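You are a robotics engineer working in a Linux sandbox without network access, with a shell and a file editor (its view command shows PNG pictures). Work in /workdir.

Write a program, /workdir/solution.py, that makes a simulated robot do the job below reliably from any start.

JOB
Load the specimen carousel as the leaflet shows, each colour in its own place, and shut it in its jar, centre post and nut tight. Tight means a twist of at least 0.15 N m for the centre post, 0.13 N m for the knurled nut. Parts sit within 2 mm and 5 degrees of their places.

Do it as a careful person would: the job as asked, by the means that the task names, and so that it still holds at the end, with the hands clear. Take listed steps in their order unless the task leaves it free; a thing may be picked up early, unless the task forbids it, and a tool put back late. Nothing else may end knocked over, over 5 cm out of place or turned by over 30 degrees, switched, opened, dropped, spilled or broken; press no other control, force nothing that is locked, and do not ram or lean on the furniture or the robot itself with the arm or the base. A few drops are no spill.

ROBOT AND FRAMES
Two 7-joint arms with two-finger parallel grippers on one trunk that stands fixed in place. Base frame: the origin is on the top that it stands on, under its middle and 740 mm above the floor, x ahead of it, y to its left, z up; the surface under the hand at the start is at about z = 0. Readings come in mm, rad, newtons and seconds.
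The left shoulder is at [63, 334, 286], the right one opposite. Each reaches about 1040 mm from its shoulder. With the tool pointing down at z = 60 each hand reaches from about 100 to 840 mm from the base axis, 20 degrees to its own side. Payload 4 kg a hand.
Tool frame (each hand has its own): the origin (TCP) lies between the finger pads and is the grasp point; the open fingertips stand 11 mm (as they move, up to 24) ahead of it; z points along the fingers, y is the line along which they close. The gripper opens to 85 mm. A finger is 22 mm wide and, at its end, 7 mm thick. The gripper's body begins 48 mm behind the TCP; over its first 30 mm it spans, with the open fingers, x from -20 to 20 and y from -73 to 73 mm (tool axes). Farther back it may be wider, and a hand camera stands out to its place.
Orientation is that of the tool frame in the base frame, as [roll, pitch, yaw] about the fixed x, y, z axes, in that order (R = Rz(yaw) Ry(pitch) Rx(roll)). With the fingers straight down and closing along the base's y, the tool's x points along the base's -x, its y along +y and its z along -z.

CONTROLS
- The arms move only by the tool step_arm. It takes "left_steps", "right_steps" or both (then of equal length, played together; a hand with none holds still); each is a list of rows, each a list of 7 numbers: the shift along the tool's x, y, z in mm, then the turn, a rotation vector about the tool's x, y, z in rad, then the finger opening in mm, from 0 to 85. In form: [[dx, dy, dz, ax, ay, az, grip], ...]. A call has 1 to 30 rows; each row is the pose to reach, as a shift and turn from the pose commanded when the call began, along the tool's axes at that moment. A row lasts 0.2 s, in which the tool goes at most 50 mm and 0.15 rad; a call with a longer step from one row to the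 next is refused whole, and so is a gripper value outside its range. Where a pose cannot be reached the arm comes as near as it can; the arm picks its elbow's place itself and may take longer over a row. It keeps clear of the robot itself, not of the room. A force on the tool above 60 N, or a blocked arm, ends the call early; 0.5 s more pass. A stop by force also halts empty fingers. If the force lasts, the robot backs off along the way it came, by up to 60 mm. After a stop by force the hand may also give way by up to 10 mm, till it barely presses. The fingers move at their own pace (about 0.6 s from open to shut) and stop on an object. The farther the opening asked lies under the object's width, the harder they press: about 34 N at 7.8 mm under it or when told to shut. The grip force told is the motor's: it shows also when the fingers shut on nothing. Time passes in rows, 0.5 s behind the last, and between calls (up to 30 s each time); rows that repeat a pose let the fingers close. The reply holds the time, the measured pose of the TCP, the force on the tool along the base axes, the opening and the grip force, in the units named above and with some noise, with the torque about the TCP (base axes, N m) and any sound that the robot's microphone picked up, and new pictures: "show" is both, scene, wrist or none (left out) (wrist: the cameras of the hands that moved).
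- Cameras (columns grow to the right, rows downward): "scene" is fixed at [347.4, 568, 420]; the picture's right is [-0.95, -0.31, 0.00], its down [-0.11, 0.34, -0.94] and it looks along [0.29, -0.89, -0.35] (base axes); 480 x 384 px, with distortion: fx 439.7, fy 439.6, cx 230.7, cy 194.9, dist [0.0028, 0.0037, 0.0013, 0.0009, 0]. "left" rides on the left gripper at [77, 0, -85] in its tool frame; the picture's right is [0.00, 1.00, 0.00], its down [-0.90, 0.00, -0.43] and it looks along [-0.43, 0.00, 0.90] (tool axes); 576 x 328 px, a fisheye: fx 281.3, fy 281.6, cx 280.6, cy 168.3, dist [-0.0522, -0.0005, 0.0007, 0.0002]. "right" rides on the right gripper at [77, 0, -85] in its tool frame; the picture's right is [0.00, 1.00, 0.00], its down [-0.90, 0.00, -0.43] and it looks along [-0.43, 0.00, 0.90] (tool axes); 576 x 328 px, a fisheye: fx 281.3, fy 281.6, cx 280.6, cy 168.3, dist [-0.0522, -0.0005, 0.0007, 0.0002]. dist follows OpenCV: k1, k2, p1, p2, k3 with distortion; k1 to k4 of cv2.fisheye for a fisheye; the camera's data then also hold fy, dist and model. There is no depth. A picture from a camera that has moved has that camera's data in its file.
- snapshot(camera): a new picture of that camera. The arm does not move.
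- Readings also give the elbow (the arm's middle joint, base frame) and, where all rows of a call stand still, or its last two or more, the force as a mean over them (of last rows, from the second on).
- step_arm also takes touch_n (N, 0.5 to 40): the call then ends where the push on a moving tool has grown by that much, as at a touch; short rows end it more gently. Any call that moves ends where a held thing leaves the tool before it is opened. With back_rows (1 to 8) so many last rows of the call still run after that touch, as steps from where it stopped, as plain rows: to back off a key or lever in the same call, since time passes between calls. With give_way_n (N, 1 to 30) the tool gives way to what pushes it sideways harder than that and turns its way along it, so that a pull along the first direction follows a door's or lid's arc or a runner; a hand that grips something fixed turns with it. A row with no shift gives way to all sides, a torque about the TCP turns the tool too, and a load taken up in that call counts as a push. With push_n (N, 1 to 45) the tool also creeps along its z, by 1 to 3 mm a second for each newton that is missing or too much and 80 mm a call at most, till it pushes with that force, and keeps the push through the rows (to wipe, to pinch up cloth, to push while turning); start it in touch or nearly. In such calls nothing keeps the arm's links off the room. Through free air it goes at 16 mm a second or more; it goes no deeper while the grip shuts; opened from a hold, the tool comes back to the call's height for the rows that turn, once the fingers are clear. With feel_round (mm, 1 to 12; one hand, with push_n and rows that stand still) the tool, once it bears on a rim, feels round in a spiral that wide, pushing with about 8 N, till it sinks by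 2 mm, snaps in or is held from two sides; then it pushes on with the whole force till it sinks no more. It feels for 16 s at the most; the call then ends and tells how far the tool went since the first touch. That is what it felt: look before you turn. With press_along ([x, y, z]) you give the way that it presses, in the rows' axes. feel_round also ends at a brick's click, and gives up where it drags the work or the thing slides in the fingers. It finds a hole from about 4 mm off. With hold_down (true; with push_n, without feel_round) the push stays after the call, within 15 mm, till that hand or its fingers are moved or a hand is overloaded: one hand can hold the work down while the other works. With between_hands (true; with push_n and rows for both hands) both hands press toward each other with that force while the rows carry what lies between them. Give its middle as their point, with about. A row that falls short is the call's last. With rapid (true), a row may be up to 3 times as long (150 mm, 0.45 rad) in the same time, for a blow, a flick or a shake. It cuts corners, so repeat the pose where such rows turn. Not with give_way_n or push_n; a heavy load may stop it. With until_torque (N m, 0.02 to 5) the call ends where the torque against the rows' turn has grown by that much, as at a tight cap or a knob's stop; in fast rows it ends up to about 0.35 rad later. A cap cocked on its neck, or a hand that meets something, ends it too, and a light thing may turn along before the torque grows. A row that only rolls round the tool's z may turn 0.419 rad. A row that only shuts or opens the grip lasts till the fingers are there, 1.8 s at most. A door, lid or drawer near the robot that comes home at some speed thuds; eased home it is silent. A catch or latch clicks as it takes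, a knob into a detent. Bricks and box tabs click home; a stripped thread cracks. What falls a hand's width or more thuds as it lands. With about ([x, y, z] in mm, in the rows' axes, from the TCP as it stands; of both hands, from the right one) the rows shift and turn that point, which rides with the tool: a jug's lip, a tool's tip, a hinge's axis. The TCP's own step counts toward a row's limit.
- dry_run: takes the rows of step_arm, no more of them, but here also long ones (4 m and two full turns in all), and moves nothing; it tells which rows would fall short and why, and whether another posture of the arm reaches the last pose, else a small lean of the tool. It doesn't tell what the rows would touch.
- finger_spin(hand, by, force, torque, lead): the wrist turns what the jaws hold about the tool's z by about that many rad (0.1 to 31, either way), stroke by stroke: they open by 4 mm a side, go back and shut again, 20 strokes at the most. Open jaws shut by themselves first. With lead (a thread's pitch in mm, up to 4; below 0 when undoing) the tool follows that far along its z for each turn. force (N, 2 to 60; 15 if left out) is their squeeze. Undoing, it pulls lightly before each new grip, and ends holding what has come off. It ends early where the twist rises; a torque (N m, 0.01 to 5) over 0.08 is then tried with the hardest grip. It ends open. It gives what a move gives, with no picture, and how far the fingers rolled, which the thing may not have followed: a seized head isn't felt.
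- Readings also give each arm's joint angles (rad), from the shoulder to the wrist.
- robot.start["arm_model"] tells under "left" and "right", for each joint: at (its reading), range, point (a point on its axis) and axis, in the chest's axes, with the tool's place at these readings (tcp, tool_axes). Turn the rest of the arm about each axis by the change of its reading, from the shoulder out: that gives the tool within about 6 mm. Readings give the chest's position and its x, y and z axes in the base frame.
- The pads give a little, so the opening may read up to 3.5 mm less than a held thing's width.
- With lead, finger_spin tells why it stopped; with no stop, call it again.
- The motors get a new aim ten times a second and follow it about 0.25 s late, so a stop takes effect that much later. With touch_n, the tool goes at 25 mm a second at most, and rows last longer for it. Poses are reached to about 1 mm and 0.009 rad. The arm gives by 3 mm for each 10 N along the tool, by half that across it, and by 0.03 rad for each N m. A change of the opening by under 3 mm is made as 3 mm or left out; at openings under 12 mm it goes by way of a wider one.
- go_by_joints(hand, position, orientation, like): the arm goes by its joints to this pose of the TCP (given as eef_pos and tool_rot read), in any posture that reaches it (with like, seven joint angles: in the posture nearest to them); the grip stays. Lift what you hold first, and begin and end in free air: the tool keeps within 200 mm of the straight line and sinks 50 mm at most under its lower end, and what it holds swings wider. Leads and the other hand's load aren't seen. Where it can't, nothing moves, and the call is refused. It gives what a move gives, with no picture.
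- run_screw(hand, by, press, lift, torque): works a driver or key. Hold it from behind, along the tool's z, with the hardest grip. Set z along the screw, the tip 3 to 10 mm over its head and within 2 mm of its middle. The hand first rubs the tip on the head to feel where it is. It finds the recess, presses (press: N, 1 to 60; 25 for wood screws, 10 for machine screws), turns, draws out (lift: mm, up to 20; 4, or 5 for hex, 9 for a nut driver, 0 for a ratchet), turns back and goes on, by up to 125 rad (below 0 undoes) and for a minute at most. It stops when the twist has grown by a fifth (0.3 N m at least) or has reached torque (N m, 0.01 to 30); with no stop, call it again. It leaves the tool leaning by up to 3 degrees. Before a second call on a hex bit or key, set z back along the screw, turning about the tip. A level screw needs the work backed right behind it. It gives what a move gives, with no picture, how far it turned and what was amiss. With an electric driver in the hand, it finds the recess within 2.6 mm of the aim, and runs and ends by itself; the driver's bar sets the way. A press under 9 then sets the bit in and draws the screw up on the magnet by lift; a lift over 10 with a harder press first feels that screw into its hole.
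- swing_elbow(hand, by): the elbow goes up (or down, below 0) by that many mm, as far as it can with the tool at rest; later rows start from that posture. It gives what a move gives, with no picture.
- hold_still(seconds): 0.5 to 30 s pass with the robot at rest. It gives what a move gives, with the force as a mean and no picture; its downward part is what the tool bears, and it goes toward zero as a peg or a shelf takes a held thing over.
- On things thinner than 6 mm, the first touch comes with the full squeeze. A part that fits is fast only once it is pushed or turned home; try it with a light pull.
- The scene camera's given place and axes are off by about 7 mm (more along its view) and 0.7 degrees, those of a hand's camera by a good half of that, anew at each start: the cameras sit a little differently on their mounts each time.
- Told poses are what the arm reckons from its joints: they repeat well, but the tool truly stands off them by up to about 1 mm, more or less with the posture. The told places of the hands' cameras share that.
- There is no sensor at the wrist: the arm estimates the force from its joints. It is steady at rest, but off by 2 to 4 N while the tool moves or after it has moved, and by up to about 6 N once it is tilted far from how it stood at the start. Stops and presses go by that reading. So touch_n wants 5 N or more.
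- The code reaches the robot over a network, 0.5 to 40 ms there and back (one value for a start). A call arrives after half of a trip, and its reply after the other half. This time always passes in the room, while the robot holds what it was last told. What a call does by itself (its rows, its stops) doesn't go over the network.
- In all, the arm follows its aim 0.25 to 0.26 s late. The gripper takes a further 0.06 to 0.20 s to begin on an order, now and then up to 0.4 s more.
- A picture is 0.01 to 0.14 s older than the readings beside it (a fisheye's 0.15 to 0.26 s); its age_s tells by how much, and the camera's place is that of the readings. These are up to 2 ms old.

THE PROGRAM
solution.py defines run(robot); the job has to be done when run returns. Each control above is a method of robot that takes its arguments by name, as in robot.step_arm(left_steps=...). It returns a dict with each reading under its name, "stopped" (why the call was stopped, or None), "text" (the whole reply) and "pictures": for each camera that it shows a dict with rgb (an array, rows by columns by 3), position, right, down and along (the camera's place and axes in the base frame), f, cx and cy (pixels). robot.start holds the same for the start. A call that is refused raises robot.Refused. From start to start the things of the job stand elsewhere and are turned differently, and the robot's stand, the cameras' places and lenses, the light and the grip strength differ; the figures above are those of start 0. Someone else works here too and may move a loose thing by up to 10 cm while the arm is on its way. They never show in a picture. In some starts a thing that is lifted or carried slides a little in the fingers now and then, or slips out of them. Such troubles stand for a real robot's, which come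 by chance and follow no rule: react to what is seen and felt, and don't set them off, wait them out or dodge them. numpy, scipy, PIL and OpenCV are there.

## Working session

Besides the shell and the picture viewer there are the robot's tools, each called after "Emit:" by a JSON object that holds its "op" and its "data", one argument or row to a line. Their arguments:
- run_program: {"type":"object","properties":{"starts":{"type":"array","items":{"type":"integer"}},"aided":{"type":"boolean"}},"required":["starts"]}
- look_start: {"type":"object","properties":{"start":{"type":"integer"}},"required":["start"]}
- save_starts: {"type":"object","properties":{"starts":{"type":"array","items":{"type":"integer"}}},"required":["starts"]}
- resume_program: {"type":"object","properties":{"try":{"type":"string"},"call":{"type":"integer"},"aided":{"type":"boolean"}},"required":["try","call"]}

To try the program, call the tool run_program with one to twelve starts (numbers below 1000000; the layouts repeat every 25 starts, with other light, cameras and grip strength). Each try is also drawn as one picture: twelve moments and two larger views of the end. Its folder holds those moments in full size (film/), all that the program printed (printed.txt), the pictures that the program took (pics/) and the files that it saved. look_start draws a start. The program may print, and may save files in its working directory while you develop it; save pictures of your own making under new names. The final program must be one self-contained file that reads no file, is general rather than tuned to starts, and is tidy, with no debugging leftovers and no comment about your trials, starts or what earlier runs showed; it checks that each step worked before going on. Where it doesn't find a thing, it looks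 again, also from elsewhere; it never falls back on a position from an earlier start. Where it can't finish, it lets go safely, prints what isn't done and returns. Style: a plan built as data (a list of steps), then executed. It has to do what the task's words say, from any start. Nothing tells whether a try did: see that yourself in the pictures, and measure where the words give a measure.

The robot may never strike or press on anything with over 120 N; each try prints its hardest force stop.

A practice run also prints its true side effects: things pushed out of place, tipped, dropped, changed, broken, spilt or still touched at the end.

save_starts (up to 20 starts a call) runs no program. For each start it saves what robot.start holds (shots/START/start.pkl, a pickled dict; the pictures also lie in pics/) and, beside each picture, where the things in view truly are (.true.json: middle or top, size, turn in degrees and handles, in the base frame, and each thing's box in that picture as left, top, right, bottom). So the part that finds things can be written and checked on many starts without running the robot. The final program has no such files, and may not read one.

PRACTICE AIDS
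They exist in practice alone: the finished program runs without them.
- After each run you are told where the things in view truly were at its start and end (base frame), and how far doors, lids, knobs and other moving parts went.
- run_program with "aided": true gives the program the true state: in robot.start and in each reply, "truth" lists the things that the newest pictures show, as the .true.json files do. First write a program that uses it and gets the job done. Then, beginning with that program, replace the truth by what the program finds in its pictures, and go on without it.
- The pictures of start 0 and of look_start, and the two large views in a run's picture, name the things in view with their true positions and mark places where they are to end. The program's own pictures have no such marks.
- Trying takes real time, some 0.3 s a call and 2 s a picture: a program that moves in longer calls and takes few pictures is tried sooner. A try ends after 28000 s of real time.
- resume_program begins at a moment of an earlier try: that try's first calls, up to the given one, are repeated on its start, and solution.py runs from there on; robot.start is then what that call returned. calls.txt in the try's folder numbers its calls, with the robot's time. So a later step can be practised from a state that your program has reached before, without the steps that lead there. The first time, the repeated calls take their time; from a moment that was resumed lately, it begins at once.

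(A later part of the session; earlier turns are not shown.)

```bash
cd /workdir && cat src/a_head.py src/b_see.py
```

```text
"""Load the specimen carousel as its leaflet shows and shut it in its jar.

The right hand does the work and looks with its own camera. Every part is a turned shape, so it is
found and measured by fitting its outline to the edges in the pictures. Lengths are in mm, and a
pose is a 4 x 4 matrix in the base frame.
"""
import re
from dataclasses import dataclass, field, replace
from functools import cached_property, lru_cache
from itertools import chain, product, repeat

import cv2
import numpy as np
from scipy.ndimage import gaussian_filter1d, maximum_filter
from scipy.optimize import least_squares
from scipy.spatial import ConvexHull
from scipy.spatial.transform import Rotation

# ---------------------------------------------------------------- the parts


@dataclass(frozen=True)
class Shape:
    """A turned part. Heights count from the face that it stands on."""
    drums: tuple            # its cylinders, the widest first: (radius, bottom, top)
    marks: tuple            # further circles on its top faces or, at height 0, its underside: (radius, height)
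    face: tuple             # the top face that shows its colour: (inner radius, outer radius, height)
    width: float = 0        # between the fingers
    tips: float = 0         # height of the fingertips when it is held
    slant: float = 0        # how far the fingers may be out of line with it when it is put in
    rests: tuple = (0,)     # the leans, in degrees from upright, at which it comes to rest on a flat top
    core: tuple = (0, 0)    # half the sides of a rectangle that takes the place of the axis

    @property
    def radius(self):
        return self.drums[0][0] + np.hypot(*self.core)

    @property
    def middle(self):
        return sum(self.drums[0][1:]) / 2

    @property
    def top(self):
        return max(drum[2] for drum in self.drums)

    @property
    def waist(self):
        """The height at which the cylinder that the fingers hold begins."""
        return next(bottom for radius, bottom, _ in self.drums if 2 * radius < self.width + 1)

    def radial(self, points):
        """How far points, given in the part's own frame, lie from its axis."""
        return np.linalg.norm(np.maximum(np.abs(points[..., :2]) - self.core, 0), axis=-1)


SHAPES = {
    "base": Shape(((95, 0, 15), (52, 15, 20), (4, 20, 55)), (), (55, 95, 15)),
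    "rack": Shape(((2, 0, 12),), (), (0, 2, 12), core=(118, 43)),
    "plate": Shape(((80, 0, 10), (11, 10, 24)), ((4.4, 24),), (50, 80, 10), 22, 12, 0.35),
    "post": Shape(((9.8, 0, 21.9), (2.8, 21.9, 49.4)), (), (4, 9.8, 21.9), 19.8, 5, 0.04, (0, 90)),
    "mount": Shape(((12.45, 0, 17.7),), ((4.6, 19),), (5.5, 12.45, 17.7), 25, 8.5, 0.04, (0, 90, 180)),
    "collar": Shape(((15, 0, 10),), ((10.4, 10), (13, 0)), (10.4, 15, 10), 30, 1.5, 0.04, (0, 90, 180)),
    "stub": Shape(((9.2, 0, 4.7), (8.05, 4.7, 8.8), (1.6, -8, 0)), (), (0, 8.05, 8.8), 18, 1.5, 0.15, (47, 97, 180)),
    "lid": Shape(((90, 0, 52), (14, 52, 66)), ((3.3, 66),), (4.5, 14, 66), 28, 54, 0.5),
    "nut": Shape(((16, 0, 14.3),), ((3, 0),), (0, 16, 14.3), 32, 3, 0.04, (0, 90, 180)),
}
SEAL = (87.5, 16)           # the red ring on the base: radius, height
KEY_CIRCLE = 42             # the key pin and its red-ringed hole lie this far from the axis
KEY_RING, KEY_PIN_TOP = 5.8, 31
PLATE_SEAT, PLATE_TOP, RACK_TOP = 20, 30, 12
HOLE_SHADE = 2.3            # the dark part of a pin hole begins this far under the plate's top
RACK_HOLES = (192, 48)      # the sides of the rectangle on which they lie

# ---------------------------------------------------------------- geometry

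UP = np.array([0.0, 0.0, 1.0])


def pose_of(position, axes=np.eye(3)):
    pose = np.eye(4)
    pose[:3, :3], pose[:3, 3] = axes, position
    return pose


def moved(pose, points):
    return np.asarray(points, float) @ pose[:3, :3].T + pose[:3, 3]


def turn(vector):
    return Rotation.from_rotvec(vector).as_matrix()


def unit(vector):
    return vector / np.maximum(np.linalg.norm(vector, axis=-1, keepdims=True), 1e-9)


def wrapped(angle):
    return (angle + np.pi) % (2 * np.pi) - np.pi


def yaw_of(pose):
    return np.arctan2(pose[1, 0], pose[0, 0])


def polar(radius, angle, height=0.0):
    return np.stack(np.broadcast_arrays(radius * np.cos(angle), radius * np.sin(angle), height), -1)


def distance(first, second):
    return np.linalg.norm(first[:3, 3] - second[:3, 3])


def shifted(pose, change, axes=np.eye(3)):
    """The pose after a shift along, and a turn about, the given axes."""
    return pose_of(pose[:3, 3] + axes @ change[:3], turn(axes @ change[3:]) @ pose[:3, :3])


def difference(pose, other):
    """The shift and the turn that lead from the other pose to this one."""
    return np.r_[(pose - other)[:3, 3], Rotation.from_matrix(pose[:3, :3] @ other[:3, :3].T).as_rotvec()]


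def corner_angle(first, second, opposite):
    """The angle between the first two sides of a triangle."""
    return np.arccos(np.clip((first ** 2 + second ** 2 - opposite ** 2) / (2 * first * second), -1, 1))


def best_first(ranked):
    return sorted(ranked, key=lambda entry: -entry[0])


def cheapest(options, further_cost, limit=np.inf):
    """The choice among the (cost, choice) options that costs least in all, if that is under the limit."""
    best = None
    for cost, choice in sorted(options, key=lambda option: option[0]):
        if cost >= limit:
            break
        cost += further_cost(choice)
        if cost < limit:
            limit, best = cost, choice
    return best


def is_upright(pose):
    return pose[2, 2] > 0.9


def slope_of(pose):
    """The sine of the angle between a part's axis and the vertical."""
    return np.hypot(*pose[:2, 2])


def lean_of(pose, heading):
    """How far a part's top leans away from the heading."""
    return np.arctan2(-pose[:3, 2] @ polar(1, heading), pose[2, 2])


def heading_of(pose):
    """The heading from which a part's top leans straight away."""
    return np.arctan2(-pose[1, 2], -pose[0, 2])


def clearance(shape, pose):
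    """The height of a part's middle over the top that it rests on."""
    if is_upright(pose):
        return shape.middle
    return max(radius * slope_of(pose) - (height - shape.middle) * pose[2, 2]
               for radius, *heights in shape.drums for height in heights)


def resting(shape, spot, lean=0.0, heading=0.0):
    """The pose of a part that rests on the spot, with its middle over it."""
    pose = pose_of(spot, turn(heading * UP) @ turn([0, -lean, 0]))
    return pose_of(spot + clearance(shape, pose) * UP - shape.middle * pose[:3, 2], pose[:3, :3])


def spot_under(shape, pose):
    return moved(pose, shape.middle * UP) - clearance(shape, pose) * UP


def circle(radius, height, spacing=1.2, most=120):
    """Points on a level circle about the z axis, and its direction at each."""
    angles = np.linspace(0, 2 * np.pi, int(np.clip(2 * np.pi * radius / spacing, 16, most)), endpoint=False)
    return polar(radius, angles, height), polar(1.0, angles + np.pi / 2)


def hidden(drums, points, eye):
    """Which points the drums hide from the eye, all in the drums' own frame."""
    ray = eye - points
    covered = np.zeros(len(points), bool)
    rise = np.where(np.abs(ray[:, 2]) < 1e-6, 1e-6, ray[:, 2])
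    nearest = -(points[:, :2] * ray[:, :2]).sum(1) / np.maximum((ray[:, :2] ** 2).sum(1), 1e-9)
    for radius, bottom, top in drums:
        ends = (np.array([[bottom + 0.2], [top - 0.2]]) - points[:, 2]) / rise
        first, last = np.maximum(ends.min(0), 0), np.minimum(ends.max(0), 1)
        closest = points[:, :2] + np.clip(nearest, first, last)[:, None] * ray[:, :2]
        covered |= (first < last) & (np.linalg.norm(closest, axis=1) < radius - 0.2)
    return covered


def outline(shape, eye):
    """The edges of a shape that show from the eye, in its own frame: points and directions."""
    bearing, off_axis = np.arctan2(eye[1], eye[0]), np.hypot(eye[0], eye[1])
    pieces = [circle(*mark) for mark in shape.marks if (eye[2] > mark[1]) == (mark[1] > 0)]
    for radius, bottom, top in shape.drums:
        spread = np.arccos(min(radius / max(off_axis, 1e-6), 1))
        for height, face_shows in ((top, eye[2] > top), (bottom, eye[2] < bottom)):
            points, directions = circle(radius, height)
            shows = face_shows | (np.abs(wrapped(np.arctan2(points[:, 1], points[:, 0]) - bearing)) < spread)
            pieces.append((points[shows], directions[shows]))
        count = int((top - bottom) * off_axis / np.linalg.norm(eye) / 1.2)
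        for side in (-spread, spread) if spread and count else ():
            heights = bottom + (top - bottom) * (np.arange(count) + 0.5) / count
            pieces.append((polar(radius, bearing + side, heights), np.tile(UP, (count, 1))))
    points, directions = (np.concatenate(column) for column in zip(*pieces))
    shows = ~hidden(shape.drums, points, eye)
    return points[shows], directions[shows]


def tip_lead(opening):
    """How far the fingertips stand ahead of the TCP; they swing on links 57 mm long."""
    return np.sqrt(57 ** 2 - (opening / 2 - 5) ** 2) - 32.4


def finger_blocks(opening):
    """The corners of the convex blocks that make up both fingers, in the tool frame."""
    gap, tip = opening / 2, tip_lead(opening)
    profiles = [(11, [(gap, tip), (gap + 8, tip), (gap + 15, tip - 16), (gap + 16, tip - 40), (gap, tip - 40)]),
                (14, [(gap, tip - 38), (gap + 16, tip - 34), (gap + 33, tip - 46), (gap + 33, tip - 60), (gap, tip - 60)]),
                (20, [(gap + 1, tip - 40), (gap + 14, tip - 40), (22, -78), (5, -78)]),
                (11, [(gap + 20, tip - 48), (gap + 33, tip - 46), (72, -68 - opening / 5), (50, -85)])]
    return [np.array([(x, side * y, z) for x in (-half, half) for y, z in profile])
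            for half, profile in profiles for side in (-1, 1)]


# ---------------------------------------------------------------- pictures


class Camera:
    """The hand's fisheye: its lens, its place on the tool and the colour it gives the bench."""

    def __init__(self, picture, tool):
        self.focal = np.array([picture["f"], picture["fy"]])
        self.middle = np.array([picture["cx"], picture["cy"]])
        self.bend = np.r_[picture["dist"][::-1], 1.0]
        axes = Rotation.from_matrix(np.column_stack([picture[name] for name in ("right", "down", "along")]))
        self.mount = np.linalg.inv(tool) @ pose_of(picture["position"], axes.as_matrix())
        self.grey = np.full(3, 140, np.float32)
        rows, columns = picture["rgb"].shape[:2]
        self.field = np.zeros((rows, columns), np.uint8)
        cv2.circle(self.field, tuple(int(v) for v in self.middle), int(0.485 * columns), 1, -1)
        self.field[:2] = self.field[-2:] = 0

    def pixels(self, points):
        off_axis = np.maximum(np.hypot(points[..., 0], points[..., 1]), 1e-9)
        angle = np.minimum(np.arctan2(off_axis, points[..., 2]), 1.6)
        scale = angle * np.polyval(self.bend, angle ** 2) / off_axis
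        return points[..., :2] * scale[..., None] * self.focal + self.middle

    def clear_of_fingers(self, opening):
        mask = self.field.copy()
        for block in finger_blocks(opening):
            edges = np.linspace(block[:, None], block[None], 4).reshape(-1, 3)
            hull = cv2.convexHull(self.pixels(moved(np.linalg.inv(self.mount), edges)).round().astype(np.int32))
            cv2.fillConvexPoly(mask, hull, 0)
        return mask


def sample(image, pixels, method=cv2.INTER_LINEAR):
    grid = pixels.astype(np.float32).reshape(-1, pixels.shape[-2], 2)
    return cv2.remap(image, grid, None, method).reshape(pixels.shape[:-1] + image.shape[2:])


class View:
    """One picture, with the pose of the tool when it was taken."""

    def __init__(self, camera, rgb, tool, opening):
        self.camera, self.rgb, self.tool, self.opening = camera, rgb, tool, opening

    @cached_property
    def image(self):
        """The colours, scaled so that the bench is (1, 1, 1)."""
        return self.rgb.astype(np.float32) / self.camera.grey

    @cached_property
    def slopes(self):
        smooth = cv2.GaussianBlur(self.image, (0, 0), 0.8)
        return [cv2.Sobel(smooth, -1, *order, scale=1 / 8) for order in ((1, 0), (0, 1))]

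    @cached_property
    def clear(self):
        return self.camera.clear_of_fingers(self.opening)

    @property
    def eye(self):
        return self.tool @ self.camera.mount

    def project(self, points):
        return self.camera.pixels(moved(np.linalg.inv(self.eye), points))

    def sees(self, pixels):
        return sample(self.clear, pixels, cv2.INTER_NEAREST) > 0

    def across(self, points, directions):
        """Where an edge lies in the picture, and the direction across it there."""
        pixels = self.project(points)
        along = unit(self.project(points + 0.1 * directions) - pixels)
        return pixels, np.column_stack([along[:, 1], -along[:, 0]])

    def level(self, xs, ys, height):
        """The picture as a map of a level plane, indexed [x, y], and where the map is valid."""
        pixels = self.project(np.stack(np.broadcast_arrays(xs[:, None], ys[None], height), -1))
        return sample(self.image, pixels), self.sees(pixels)

    def colours(self, points):
        pixels = self.project(points)
        return sample(self.image, pixels)[self.sees(pixels)]


def redness(colours):
    return (colours[..., 0] - colours[..., 1]) / (colours[..., 0] + colours[..., 1] + 0.5)


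@dataclass
class Trace:
    """What a picture shows along an expected edge."""
    view: View
    points: np.ndarray      # the model points whose edge was found
    pixels: np.ndarray
    normals: np.ndarray
    sought: int             # how many model points were in sight

    def misfit(self, pose):
        return ((self.view.project(moved(pose, self.points)) - self.pixels) * self.normals).sum(1)


def trace(view, pose, points, directions, reach, sort="edge"):
    """Look across an expected line, up to reach pixels, for an edge or for the middle of a red stripe."""
    pixels, normals = view.across(moved(pose, points), directions @ pose[:3, :3].T)
    offsets = np.arange(-reach - 2, reach + 2.01, 0.25)
    lines = pixels[:, None] + offsets[:, None] * normals[:, None]
    if not len(lines):
        return Trace(view, points, pixels, normals, 0)
    colours = sample(view.image, lines)
    if sort == "stripe":
        strength, least = gaussian_filter1d(redness(colours), 3, axis=1), 0.06
    else:
        strength, least = 4 * np.linalg.norm(gaussian_filter1d(colours, 2, axis=1, order=1), axis=2), 0.035
    offsets, strength = offsets[7:-7], strength[:, 7:-7]
    before, at, after = strength[:, :-2], strength[:, 1:-1], strength[:, 2:]
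    peaks = np.where((at >= before) & (at >= after), at, 0)
    best = np.arange(len(lines)), (peaks * np.exp(-0.7 * (offsets[1:-1] / reach) ** 2)).argmax(1)
    shift = (before[best] - after[best]) / (2 * (before[best] + after[best] - 2 * at[best]) - 1e-9)
    found = pixels + (offsets[1:-1][best[1]] + 0.25 * np.clip(shift, -1, 1))[:, None] * normals
    in_sight = view.sees(lines).all(1)
    good = in_sight & (peaks[best] > least)
    return Trace(view, points[good], found[good], normals[good], int(in_sight.sum()))


def settle(tracer, pose, leeway, reaches, axes=np.eye(3)):
    """Fit a pose to what tracer(pose, reach) finds; leeway tells how far each of its six values may stray.

    Returns the pose and the share of the lines in sight that the pictures bear out."""
    basis = np.diag(leeway)[:, np.array(leeway) > 0]
    values = np.zeros(basis.shape[1])

    def misfits(trial):
        at = shifted(pose, basis @ trial, axes)
        return np.concatenate([t.misfit(at) for t in traces])

    for reach in reaches:
        traces = tracer(shifted(pose, basis @ values, axes), reach)
        for _ in range(3):
            errors = misfits(values)
            slopes = np.column_stack([(misfits(values + step) - errors) / 1e-3 for step in 1e-3 * np.eye(len(values))])
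            weights = 1 / (1 + (errors / (0.3 * reach)) ** 2)
            values = values - np.linalg.solve(slopes.T @ (weights[:, None] * slopes) + np.eye(len(values)),
                                              slopes.T @ (weights * errors) + values)
    borne_out = (np.abs(misfits(values)) < 0.9).sum() / max(sum(t.sought for t in traces), 25)
    return shifted(pose, basis @ values, axes), borne_out


def outline_from(view, shape, pose):
    return outline(shape, moved(np.linalg.inv(pose), view.eye[:3, 3]))


def best_shift(views, shape, pose, shifts):
    """The pose under the one of the shifts that lays the shape's outline best on the pictures' edges, and its score."""
    total, count = np.zeros(len(shifts)), np.zeros(len(shifts))
    for view in views:
        points, directions = outline_from(view, shape, pose)
        points = moved(pose, points)
        normals = view.across(points, directions @ pose[:3, :3].T)[1]
        pixels = view.project(points + shifts[:, None])
        strength = np.linalg.norm(sum(sample(slope, pixels) * normals[:, [k]] for k, slope in enumerate(view.slopes)), axis=2)
        in_sight = view.sees(pixels)
        total += (in_sight * strength / (strength + 0.1)).sum(1)
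        count += in_sight.sum(1)
    scores = total / (count + 20)
    return pose_of(pose[:3, 3] + shifts[scores.argmax()], pose[:3, :3]), scores.max()


def grid(span, step, first=np.eye(3)[0], second=np.eye(3)[1]):
    values = np.arange(-span, span + step / 2, step)
    return (values[:, None, None] * first + values[None, :, None] * second).reshape(-1, 3)


def shape_tracer(views, shape):
    return lambda pose, reach: [trace(view, pose, *outline_from(view, shape, pose), reach) for view in views]


def fit_resting(views, shape, pose, span, swing=0.06):
    """Measure where a part rests: flat on a known level, propped up on one side, or fallen over and pointing some way."""
    tracer, pose = shape_tracer(views, shape), best_shift(views, shape, pose, grid(span, 0.5))[0]
    if slope_of(pose) < 0.01:
        return settle(tracer, pose, (3, 3, 0, 0, 0, 0), (1.5, 1.25))
    if is_upright(pose):
        return settle(tracer, pose, (3, 3, 2, 0.02, 0.02, 0), (4, 2, 1.25))
    return settle(tracer, pose, (3, 3, 0, 0, 0.02, swing), (2, 1.5, 1.25), turn(heading_of(pose) * UP))


# ---------------------------------------------------------------- the base and the plate


def seal_traces(views, pose, reach, occluders=()):
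    traces = []
    for view in views:
        points, directions = circle(*SEAL)
        shows = in_the_open(view, moved(pose, points), occluders)
        traces.append(trace(view, pose, points[shows], directions[shows], reach, "stripe"))
    return traces


def in_the_open(view, points, occluders):
    """Which points are not hidden by one of the (shape, pose) pairs."""
    shows = np.ones(len(points), bool)
    for shape, pose in occluders:
        inverse = np.linalg.inv(pose)
        drums = [(radius + 1.5, bottom, top + 1) for radius, bottom, top in shape.drums]
        shows &= ~hidden(drums, moved(inverse, points), moved(inverse, view.eye[:3, 3]))
    return shows


def plate_traces(views, pose, reach, occluders=(), lift=0):
    """The rim of the plate, which lies lift above the pose, and the red ring round its key hole, on the x axis."""
    radius, _, top = SHAPES["plate"].drums[0]
    ring, ring_directions = circle(KEY_RING, lift + top)
    lines = [(*circle(radius, lift + top), "edge"), (ring + (KEY_CIRCLE, 0, 0), ring_directions, "stripe")]
    traces = []
    for view in views:
        for points, directions, sort in lines:
            shows = in_the_open(view, moved(pose, points), occluders)
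            traces.append(trace(view, pose, points[shows], directions[shows], reach, sort))
    return traces


def red_bearing(views, centre, marks):
    """The turn about centre under which the marks, which are points on red things, lie best on the pictures' red."""
    bearings = np.radians(np.arange(0, 360, 0.5))
    points = centre + marks @ turn(-bearings[:, None] * UP)
    total, count = np.zeros(len(bearings)), np.zeros(len(bearings))
    for view in views:
        pixels = view.project(points)
        in_sight = view.sees(pixels)
        total += (redness(sample(view.image, pixels)) * in_sight).sum(1)
        count += in_sight.sum(1)
    red = total / (count + 0.1 * len(marks))
    excess = np.maximum(red - (red.max() + np.median(red)) / 2, 0)
    excess *= np.abs(wrapped(bearings - bearings[red.argmax()])) < 0.2
    return np.angle(excess @ np.exp(1j * bearings))


def key_pin_bearing(views, centre, red_faces=()):
    """The bearing of the base's key pin, which also shows through the plate. Red parts on the plate count with it."""
    pin = [circle(2.2, height)[0] + (KEY_CIRCLE, 0, 0) for height in np.linspace(PLATE_SEAT + 1, KEY_PIN_TOP, 5)]
    return red_bearing(views, centre, np.concatenate([*pin, *red_faces]))


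def key_hole_bearing(views, centre):
    return red_bearing(views, centre, circle(KEY_RING, SHAPES["plate"].drums[0][2])[0] + (KEY_CIRCLE, 0, 0))


def hole_near(view, spot):
    """Where the plate's dark pin hole near the spot lies, or None if it doesn't show."""
    xs, ys = (np.arange(-4, 4.1, 0.25) + c for c in spot[:2])
    image, valid = view.level(xs, ys, spot[2] - HOLE_SHADE)
    grey = image.mean(2)
    dark = np.maximum((np.median(grey) + grey.min()) / 2 - grey, 0)
    if not valid.all() or grey.min() > 0.6 * np.median(grey) or dark[1:-1, 1:-1].sum() < 0.98 * dark.sum():
        return None
    return np.array([dark.sum(1) @ xs / dark.sum(), dark.sum(0) @ ys / dark.sum(), spot[2]])


def ring_kernel(radius, blur=1.0):
    offsets = np.arange(-int(radius + 3 * blur), int(radius + 3 * blur) + 1)
    spots = offsets[:, None] + 1j * offsets[None]
    weights = np.exp(-0.5 * ((np.abs(spots) - radius) / blur) ** 2)
    return (weights / weights.sum()).astype(np.float32), np.angle(spots)


def convolved(image, kernel):
    return cv2.filter2D(image.astype(np.float32), -1, kernel.astype(np.float32), borderType=cv2.BORDER_CONSTANT)


def find_seal(views, centre, span):
    """The middle of the base, by its red ring, and how well that shows."""
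    xs, ys = (np.arange(c - span - 100, c + span + 100) for c in centre[:2])
    kernel = ring_kernel(SEAL[0])[0]
    best, place = 0, None
    for view in views:
        image, valid = view.level(xs, ys, SEAL[1])
        red = redness(image)
        stripe = np.clip(cv2.GaussianBlur(red, (0, 0), 1.5) - cv2.GaussianBlur(red, (0, 0), 6), 0, 0.04) * valid
        score = convolved(stripe / 0.04, kernel)
        i, j = np.unravel_index(score.argmax(), score.shape)
        if score[i, j] > best:
            best, place = score[i, j], np.array([xs[i], ys[j], 0])
    return place, best


def bench_colour(views, base):
    around = np.concatenate([circle(radius, 0)[0] for radius in range(115, 160, 5)]) + base
    raw = []
    for view in views:
        pixels = view.project(around)
        raw.append(sample(view.rgb, pixels)[view.sees(pixels)])
    return np.median(np.concatenate(raw), axis=0).astype(np.float32)


def calibrate(views, base):
    """Correct the camera's place on the tool from pictures of the base's red ring.

    Returns the middle of the base and the share of the ring that the pictures bear out."""
    camera = views[0].camera
    given, leeway = camera.mount, np.array([4, 4, 4, 0.007, 0.007, 0.007])

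    def adopt(values):
        camera.mount = given @ shifted(np.eye(4), values[:6] * leeway)
        return pose_of(base + np.r_[values[6:], 0])

    def misfits(values):
        pose = adopt(values)
        return np.concatenate([t.misfit(pose) for t in traces] + [values[:6]])

    values = np.zeros(8)
    for reach in (14, 8, 4, 2, 2):
        traces = seal_traces(views, adopt(values), reach)
        values = least_squares(misfits, values, loss="soft_l1", f_scale=0.4).x
    borne_out = min((np.abs(t.misfit(adopt(values))) < 1).sum() / max(t.sought, 1) for t in traces if t.sought > 30)
    return adopt(values)[:3, 3], borne_out
```

```bash
cd /workdir && cat src/c_find.py src/d_arm.py
```

```text
# ---------------------------------------------------------------- telling the parts apart

# hue in degrees with its leeway, then the ranges of saturation and of brightness (the bench has 1)
PAINTS = {
    "yellow": (54, 12, (0.45, 1), (0.6, 9)), "orange": (25, 11, (0.45, 1), (0.6, 9)),
    "red": (3, 11, (0.45, 1), (0.5, 9)), "pink": (345, 14, (0.15, 0.45), (0.8, 9)),
    "purple": (283, 20, (0.3, 1), (0.4, 9)), "blue": (228, 18, (0.3, 1), (0.4, 9)),
    "teal": (178, 18, (0.3, 1), (0.5, 9)), "green": (125, 22, (0.25, 1), (0.4, 9)),
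    "brass": (46, 11, (0.3, 1), (0.5, 9)), "copper": (27, 13, (0.22, 1), (0.5, 9)),
    "white": (0, 999, (0, 0.13), (0.95, 9)), "shaded white": (0, 999, (0, 0.13), (0.6, 9)),
    "black": (0, 999, (0, 0.15), (0, 0.7)),
    "bench": (0, 999, (0, 0.07), (0.6, 1.4)), "grey": (0, 999, (0, 0.1), (0, 9)),
}


def tint(colours):
    """Hue, saturation and brightness of a patch; highlights have little say in it."""
    chroma = colours @ np.exp(2j * np.pi / 3 * np.arange(3))
    brightness = colours.max(1)
    return (np.degrees(np.angle(chroma.sum())) % 360,
            np.percentile(np.abs(chroma) / (brightness + 0.1), 70), np.median(brightness))


def within(value, low, high, fade):
    return np.exp(-(max(low - value, value - high, 0) / fade) ** 2)


def paint_match(colours, paint):
    if len(colours) < 8:
        return 0
    hue, saturation, brightness = tint(colours)
    wanted, leeway, saturations, brightnesses = PAINTS[paint]
    off = abs((hue - wanted + 180) % 360 - 180)
    return (within(off, 0, leeway / 2, leeway) * within(saturation, *saturations, 0.06)
            * within(brightness, *brightnesses, 0.15))


def colours_at(views, shape, pose, points):
    """The colours at those of the points, given in the part's frame, that the part doesn't hide."""
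    found = [np.zeros((0, 3))]
    for view in views:
        shows = ~hidden(shape.drums, points, moved(np.linalg.inv(pose), view.eye[:3, 3]))
        if shows.any():
            found.append(view.colours(moved(pose, points[shows])))
    return np.concatenate(found)


def coat_match(views, shape, paint, pose):
    """How well the part's face and the wall below it, or else its underside, show its paint."""
    inner, outer, height = shape.face
    depth = height - next(bottom for _, bottom, top in shape.drums if top == height)
    rings = [(radius, height) for radius in np.linspace(inner + 1, outer - 1, 3)]
    rings += [(outer, height - share * depth) for share in (0.2, 0.4, 0.6)]
    if pose[2, 2] < -0.9:
        rings, paint = [(outer - 1, 0)], "white" if shape is SHAPES["stub"] else paint
    elif paint == "white" and pose[2, 2] < 0.3:
        paint = "shaded white"
    return paint_match(colours_at(views, shape, pose, np.concatenate([circle(*ring, 3)[0] for ring in rings])), paint)


def ground_match(views, shape, spot):
    """How much the surface round a part looks like one that it may rest on."""
    margin = max(6, shape.middle, shape.radius / 4)
    around = colours_at(views, shape, pose_of(spot), circle(shape.radius + margin, 0, 2)[0])
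    if len(around) < 8:
        return 0
    brightness = around.mean(1, keepdims=True) + 0.01
    usual = np.median(around / brightness, axis=0) * np.median(brightness)
    return paint_match(np.tile(usual, (8, 1)), "bench" if spot[2] < 5 else "grey")


def right_way_round(view, shape, pose):
    """The pose, turned end for end if the view tells so. The ends of some parts differ only by a circle on one of them."""
    if not (shape.marks and 180 in shape.rests):
        return pose
    eye = moved(np.linalg.inv(pose), view.eye[:3, 3])
    (radius, marked), facing = shape.marks[-1], shape.top * (eye[2] > shape.middle)
    sectors = np.linspace(0, 2 * np.pi, 48, endpoint=False).reshape(6, 8)
    pixels = view.project(moved(pose, polar(radius + np.array([-1.4, 1.1])[:, None, None], sectors, facing)))
    inside, outside = sample(view.image, pixels).mean(2)
    contrast = np.median(np.linalg.norm(inside - outside, axis=1) / np.linalg.norm(inside + outside + 1e-3, axis=1))
    wrong_end = contrast < 0.07 if (marked > 0) == (facing > 0) else contrast > 0.18
    if wrong_end and abs(unit(eye - facing * UP)[2]) > 0.4 and view.sees(pixels).all():
        log("END FOR END", "%.2f" % contrast)  # dev
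        return pose @ pose_of(2 * shape.middle * UP, turn([np.pi, 0, 0]))
    return pose


def circle_map(view, xs, ys, radius, height, blur):
    """For each spot of a level plane, how much of a circle about it runs along edges, and how much is in sight."""
    image, valid = view.level(xs, ys, height)
    image = cv2.GaussianBlur(image, (0, 0), 0.8)
    slope = cv2.Sobel(image, -1, 0, 1, scale=1 / 8) + 1j * cv2.Sobel(image, -1, 1, 0, scale=1 / 8)
    lie = (slope ** 2).sum(2) / ((np.abs(slope) ** 2).sum(2) + 0.015 ** 2) * valid
    weights, angles = ring_kernel(radius, blur)
    return (convolved(lie.real, weights * np.cos(2 * angles)) + convolved(lie.imag, weights * np.sin(2 * angles)),
            convolved(valid, weights))


def candidates(views, rings, centre, span, blur=1.0):
    """Spots within span of centre, and on its level, over which the (radius, height) rings show, each with a score."""
    reach = int(span + rings[0][0] + 4)
    xs, ys = (np.arange(-reach, reach + 1) + c for c in centre[:2])
    maps = [circle_map(view, xs, ys, radius, centre[2] + height, blur) for view in views for radius, height in rings]
    score = sum(m[0] for m in maps) / (sum(m[1] for m in maps) + 0.2 * len(rings))
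    in_sight = np.max([m[1] for m in maps], axis=0) > 0.7
    peaks = np.argwhere((score == maximum_filter(score, 9)) & (score > 0.2 / blur) & in_sight)
    found = [(score[i, j], np.array([xs[i], ys[j], centre[2]])) for i, j in peaks]
    return [(score, spot) for score, spot in found if np.abs(spot - centre).max() <= span]


def standing_candidates(views, shape, centre, span, blur=1.0):
    return candidates(views, [shape.face[1:], *(mark for mark in shape.marks if mark[1])], centre, span, blur)


def fallen_candidates(views, shape, centre, span):
    return candidates(views, [(0.85 * shape.radius, 0.8 * min(shape.radius, shape.top))], centre, span, 2.0)


def standing_sightings(views, shape, paint, spots):
    """The poses at these spots that suit a standing part of this shape and paint, each with its merit."""
    found = []
    for spot in spots:
        if (len(found) < 12 and coat_match(views, shape, paint, pose_of(spot)) > 0.3
                and ground_match(views, shape, spot) > 0.3):
            pose, share = fit_resting(views, shape, pose_of(spot), 2)
            found.append((share * coat_match(views, shape, paint, pose) * ground_match(views, shape, pose[:3, 3]), pose))
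    return found


def fallen_sightings(views, shape, paint, spot):
    """The poses in which a part may have fallen over near the spot, each with its merit.

    A pose that accounts for more edges than the upright one has the greater merit."""
    def edges(pose):
        return sum(len(outline_from(view, shape, pose)[0]) for view in views)

    found, ground = [], ground_match(views, shape, spot)
    for rest in (rest for rest in shape.rests if rest and ground > 0.3):
        headings = np.radians(np.arange(0, 360, 15)) if rest < 180 else [0]
        guesses = [best_shift(views, shape, resting(shape, spot, np.radians(rest), heading), grid(4, 1))
                   for heading in headings]
        for _, guess in best_first((score * coat_match(views, shape, paint, pose), pose) for pose, score in guesses)[:2]:
            pose, share = fit_resting(views, shape, guess, 0.5, 0.3)
            weight = np.sqrt(edges(pose) / edges(pose_of(spot)))
            found.append((share * weight * coat_match(views, shape, paint, pose) * ground, pose))
    return found


# ---------------------------------------------------------------- the arm
#
# The fingers always close along a level line, so five numbers, a "stance", tell how the tool stands:
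# x, y, z, the heading of its camera side, and the tilt of the fingers toward that heading.

UPPER_ARM, FOREARM, WRIST_TO_TCP = 421, 314, 310
NEAREST, REACH = 265, 718           # from the shoulder to the wrist, with some bend of the elbow to spare
LEAST_BEND = 0.12                   # a wrist that is straighter than this may flip over
SAG = 100                           # the elbow may sink so far below its highest place
GIVE, SIDE_GIVE = 0.35, 0.5         # mm that the arm gives for each newton, upward and to the side
OPEN, SHUT = 85, 0


class Trouble(Exception):
    """A step didn't go as planned and has to be begun again."""


class DeadEnd(Exception):
    """The job can't be finished."""


def tool_pose(stance):
    return pose_of(stance[:3], turn(stance[3] * UP) @ turn([0, -stance[4], 0]) @ np.diag([1, -1, -1]))


def stance_with(point, spot, heading, tilt):
    """The stance at which a point of the tool frame lies at the spot."""
    return np.r_[spot - moved(tool_pose([0, 0, 0, heading, tilt]), point), heading, tilt]


def displaced(stance, shift):
    return stance + np.r_[shift, 0, 0]


def raised(stance, height):
    return displaced(stance, height * UP)


def backed_off(stance, length):
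    return displaced(stance, -length * tool_pose(stance)[:3, 2])


def between(start, goal, stride, swing=0.14):
    """Stances from start, which is left out, to goal."""
    change = goal - start
    count = int(max(np.linalg.norm(change[:3]) / stride, np.linalg.norm(change[3:]) / swing) + 0.999) or 1
    return [start + change * (k + 1) / count for k in range(count)]


def along(start, corners, stride, swing=0.14):
    return [stance for pair in zip([start, *corners], corners) for stance in between(*pair, stride, swing)]


def eased(start, goal):
    """Poses from start, which is left out, to goal, no farther apart than two rows may be."""
    change = difference(goal, start)
    count = int(max(np.linalg.norm(change[:3]) / 48, np.linalg.norm(change[3:]) / 0.145)) + 1
    return [shifted(start, change * (k + 1) / count) for k in range(count)]


def slack_taken_up(stance):
    """Corners that end at stance with every joint turning the same way each time, so that its play repeats."""
    return [displaced(stance, (0, 2.5, 9)), raised(stance, 4), stance]


def elbow_room(elbow):
    """How well the upper arm clears the leaflet's top, close by on its right; the elbow counts from the shoulder."""
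    return elbow[2] + max(1.25 * elbow[1], -160) + 15


def number_after(words, text):
    found = re.search(words + r" *(-?\d+\.?\d*)", text)
    return float(found[1]) if found else 0.0


class Arm:
    """One arm: what it last reported, and the pose that it was last told to take."""

    def __init__(self, robot, side):
        self.robot, self.side, self.grip = robot, side, OPEN
        self.chest = pose_of(robot.start["chest position"], np.transpose(robot.start["chest axes"]))
        self.model = {name: np.array(values, float) for name, values in robot.start["arm_model"][side].items()}
        self.shoulder = moved(self.chest, self.model["point"][1])
        self.note(robot.start)

    def note(self, reply, aim=None):
        def reading(name):
            return np.array(reply[f"{self.side}_{name}"], float)

        self.reply, self.stopped = reply, reply["stopped"]
        self.pose = pose_of(reading("eef_pos"), Rotation.from_euler("xyz", reading("tool_rot")).as_matrix())
        self.width, self.joints = float(reading("width")), reading("joint angles")
        self.aim = self.pose if aim is None else aim

    def true_up(self):
        """In free air the tool stands where it was told to, so let the one inform the other."""
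        error = difference(self.pose, self.aim)
        share = 1 if np.linalg.norm(error[:3]) > 2.5 or np.linalg.norm(error[3:]) > 0.02 else 0.25
        self.aim = shifted(self.aim, share * error)

    def stance_of(self, pose):
        about = self.bearing(pose[:3, 3]) + self.joints[6]
        heading = about + wrapped(np.arctan2(pose[0, 1], -pose[1, 1]) - about)
        return np.r_[pose[:3, 3], heading, np.arctan2(pose[2, 0], -pose[2, 2])]

    @property
    def stance(self):
        return self.stance_of(self.aim)

    def bearing(self, position):
        """The heading at which the wrist's last joint is in the middle of its range."""
        return np.arctan2(position[1] - self.shoulder[1], position[0] - self.shoulder[0])

    def wrist(self, stance):
        return backed_off(stance, WRIST_TO_TCP)[:3] - self.shoulder

    def bend(self, stance):
        """The least angle between the forearm and the tool, wherever the elbow stands."""
        wrist = self.wrist(stance)
        return np.arccos(tool_pose(stance)[:3, 2] @ unit(wrist)) - corner_angle(np.linalg.norm(wrist), FOREARM, UPPER_ARM)

    def highest_elbow(self, stance):
        wrist = self.wrist(stance)
        rise = np.arcsin(unit(wrist)[2]) + corner_angle(np.linalg.norm(wrist), UPPER_ARM, FOREARM)
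        return UPPER_ARM * polar(np.cos(rise), np.arctan2(wrist[1], wrist[0]), np.sin(rise))

    def reaches(self, stance):
        """Whether the arm can take the stance with its wrist in range and its elbow clear."""
        return (abs(stance[3] - self.bearing(stance[:3])) < 2.6 - 0.8 * abs(stance[4])
                and NEAREST < np.linalg.norm(self.wrist(stance)) <= REACH
                and self.bend(stance) >= LEAST_BEND and elbow_room(self.highest_elbow(stance)) >= 20)

    def within_reach(self, stance):
        """The stance, with less tilt if the wrist would be too straight, and shifted if it would be out of range."""
        while self.bend(stance) < LEAST_BEND - 0.03 and abs(stance[4]) > 0.02:
            stance = np.r_[stance[:4], stance[4] - 0.02 * np.sign(stance[4])]
        wrist = self.wrist(stance)
        out, limits = np.hypot(*wrist[:2]), np.sqrt(np.maximum(np.square([NEAREST, REACH]) - wrist[2] ** 2, 0))
        outward = unit(np.r_[wrist[:2], 0])
        stance = displaced(stance, (np.clip(out, *limits) - out) * outward)
        while elbow_room(self.highest_elbow(stance)) < 15:
            stance = displaced(stance, -3 * outward)
        return stance

    def links(self, joints):
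        """The tool's pose at these joint angles, a point on each joint's axis, and the axes."""
        frame, points, axes = self.chest, [], []
        for point, axis, angle in zip(self.model["point"], self.model["axis"], joints - self.model["at"]):
            points.append(moved(frame, point))
            axes.append(frame[:3, :3] @ axis)
            frame = frame @ pose_of(point, turn(angle * axis)) @ pose_of(-point)
        return frame @ pose_of(self.model["tcp"], self.model["tool_axes"].T), np.array(points), np.array(axes)

    def rows_with_elbow_up(self, stances):
        """How many of the stances the arm goes through, by the least turns of its joints, before its elbow is too low."""
        joints = self.joints
        for count, stance in enumerate(stances):
            for _ in range(3):
                pose, points, axes = self.links(joints)
                jacobian = np.vstack([np.cross(axes, pose[:3, 3] - points).T, axes.T])
                joints = joints + np.linalg.pinv(jacobian) @ difference(tool_pose(stance), pose)
            elbow = points[3] - self.shoulder
            if self.highest_elbow(stance)[2] - elbow[2] > (SAG if elbow_room(elbow) > 50 else 12):
                return count
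        return len(stances)

    def play(self, stances, grip=None, **options):
        """Go through the stances, a row each; tell whether the arm came to the end."""
        self.grip = self.grip if grip is None else grip
        corners = [self.aim, *map(tool_pose, stances)]
        way = [pose for pair in zip(corners, corners[1:]) for pose in eased(*pair)]
        for first in range(0, len(way), 30):
            poses = way[first:first + 30]
            steps = [np.linalg.inv(self.aim) @ pose for pose in poses]
            rows = [[*step[:3, 3].tolist(), *Rotation.from_matrix(step[:3, :3]).as_rotvec().tolist(), float(self.grip)]
                    for step in steps]
            last = first + 30 >= len(way)
            asked = {name: value for name, value in options.items() if last or name != "show"}
            start = self.aim
            self.note(self.robot.step_arm(**{f"{self.side}_steps": rows}, **asked), poses[-1])
            if self.stopped:
                self.aim = self.left_at([start, *poses]) if "row's line" in self.stopped else self.pose
                return False
        return True

    def left_at(self, poses):
        """The pose on the rows' line that lies nearest to the tool."""
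        line = np.concatenate([np.linspace(*pair, 20) for pair in zip(poses, poses[1:])])
        nearest = line[(np.linalg.norm(line[:, :3, 3] - self.pose[:3, 3], axis=1)
                        + 30 * np.linalg.norm(line[:, :3, :3] - self.pose[:3, :3], axis=(1, 2))).argmin()]
        return pose_of(nearest[:3, 3], Rotation.from_matrix(nearest[:3, :3]).as_matrix())

    def sweep(self, stances, grip, **options):
        """Play the stances, with a halt to raise the elbow wherever it would sink too far."""
        while (count := self.rows_with_elbow_up(stances) or 1) < len(stances):
            if not self.play(stances[:count], grip):
                return False
            sag = self.shoulder[2] + self.highest_elbow(self.stance)[2] - self.reply[f"{self.side}_elbow"][2]
            self.note(self.robot.swing_elbow(hand=self.side, by=float(sag + 20)), self.aim)
            stances = stances[count:]
        return self.play(stances, grip, **options)

    def move(self, *corners, stride=40, **options):
        return self.play(along(self.stance, corners, stride), **options)

    def jaws(self, grip):
        self.grip = grip
        self.note(self.robot.step_arm(**{f"{self.side}_steps": [[0, 0, 0, 0, 0, 0, float(grip)]]}), self.aim)

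    def press(self, force, feeling):
        """Press straight down, feeling round for the way in if that is asked, and then let the push off."""
        start, still = self.aim, [[0, 0, 0, 0, 0, 0, float(self.grip)]] * 8
        options = {"push_n": force, "press_along": (-UP @ start[:3, :3]).tolist()} | ({"feel_round": 4} if feeling else {})
        self.note(self.robot.step_arm(**{f"{self.side}_steps": still}, **options))
        if not self.stopped:
            sideways = SIDE_GIVE * np.array(self.reply[f"{self.side}_contact_force"][:2])
            given = np.r_[sideways if feeling else (self.pose - start)[:2, 3], GIVE * force]
            self.aim = pose_of(self.pose[:3, 3] - given, start[:3, :3])
            self.move(displaced(self.stance, given))

    def spin(self, by, force, torque, pitch):
        """Turn what is between the fingers along its thread; tell how far the fingers rolled."""
        self.note(self.robot.finger_spin(hand=self.side, by=by, force=force, torque=torque, lead=pitch * np.sign(by)))
        self.grip = self.width
        return abs(number_after("fingers rolled:", self.reply["text"]))

    def go_by_joints(self, stance, posture):
        pose = tool_pose(stance)
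        self.note(self.robot.go_by_joints(hand=self.side, position=pose[:3, 3].tolist(), like=list(posture),
                                          orientation=Rotation.from_matrix(pose[:3, :3]).as_euler("xyz").tolist()))


@lru_cache(maxsize=None)
def hand_points(opening):
    """Points on the fingers, the gripper's body, its camera and the wrist, in the tool frame."""
    points = []
    for block in finger_blocks(opening):
        profile = block[:len(block) // 2]
        for corner, following in zip(profile, np.roll(profile, 1, axis=0)):
            edge = np.linspace(corner, following, int(np.linalg.norm(following - corner) / 5) + 2)[1:]
            points += [edge * (share, 1, 1) for share in np.linspace(-1, 1, 5)]
    body = ((8, -48), (18, -48), (32, -70), (45, -85), (45, -130), (50, -220), (50, -WRIST_TO_TCP))
    points += [circle(radius, height, 6)[0] for radius, height in body]
    points.append(grid(25, 6.25) + (77, 0, -68))
    return np.concatenate(points)


@lru_cache(maxsize=None)
def part_points(shape):
    """Points on a part's surface, in its own frame."""
    return np.concatenate([circle(radius, height, 4, 60)[0] for radius, bottom, top in shape.drums
                           for height in np.linspace(bottom, top, 2 + int((top - bottom) / 15))])
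```

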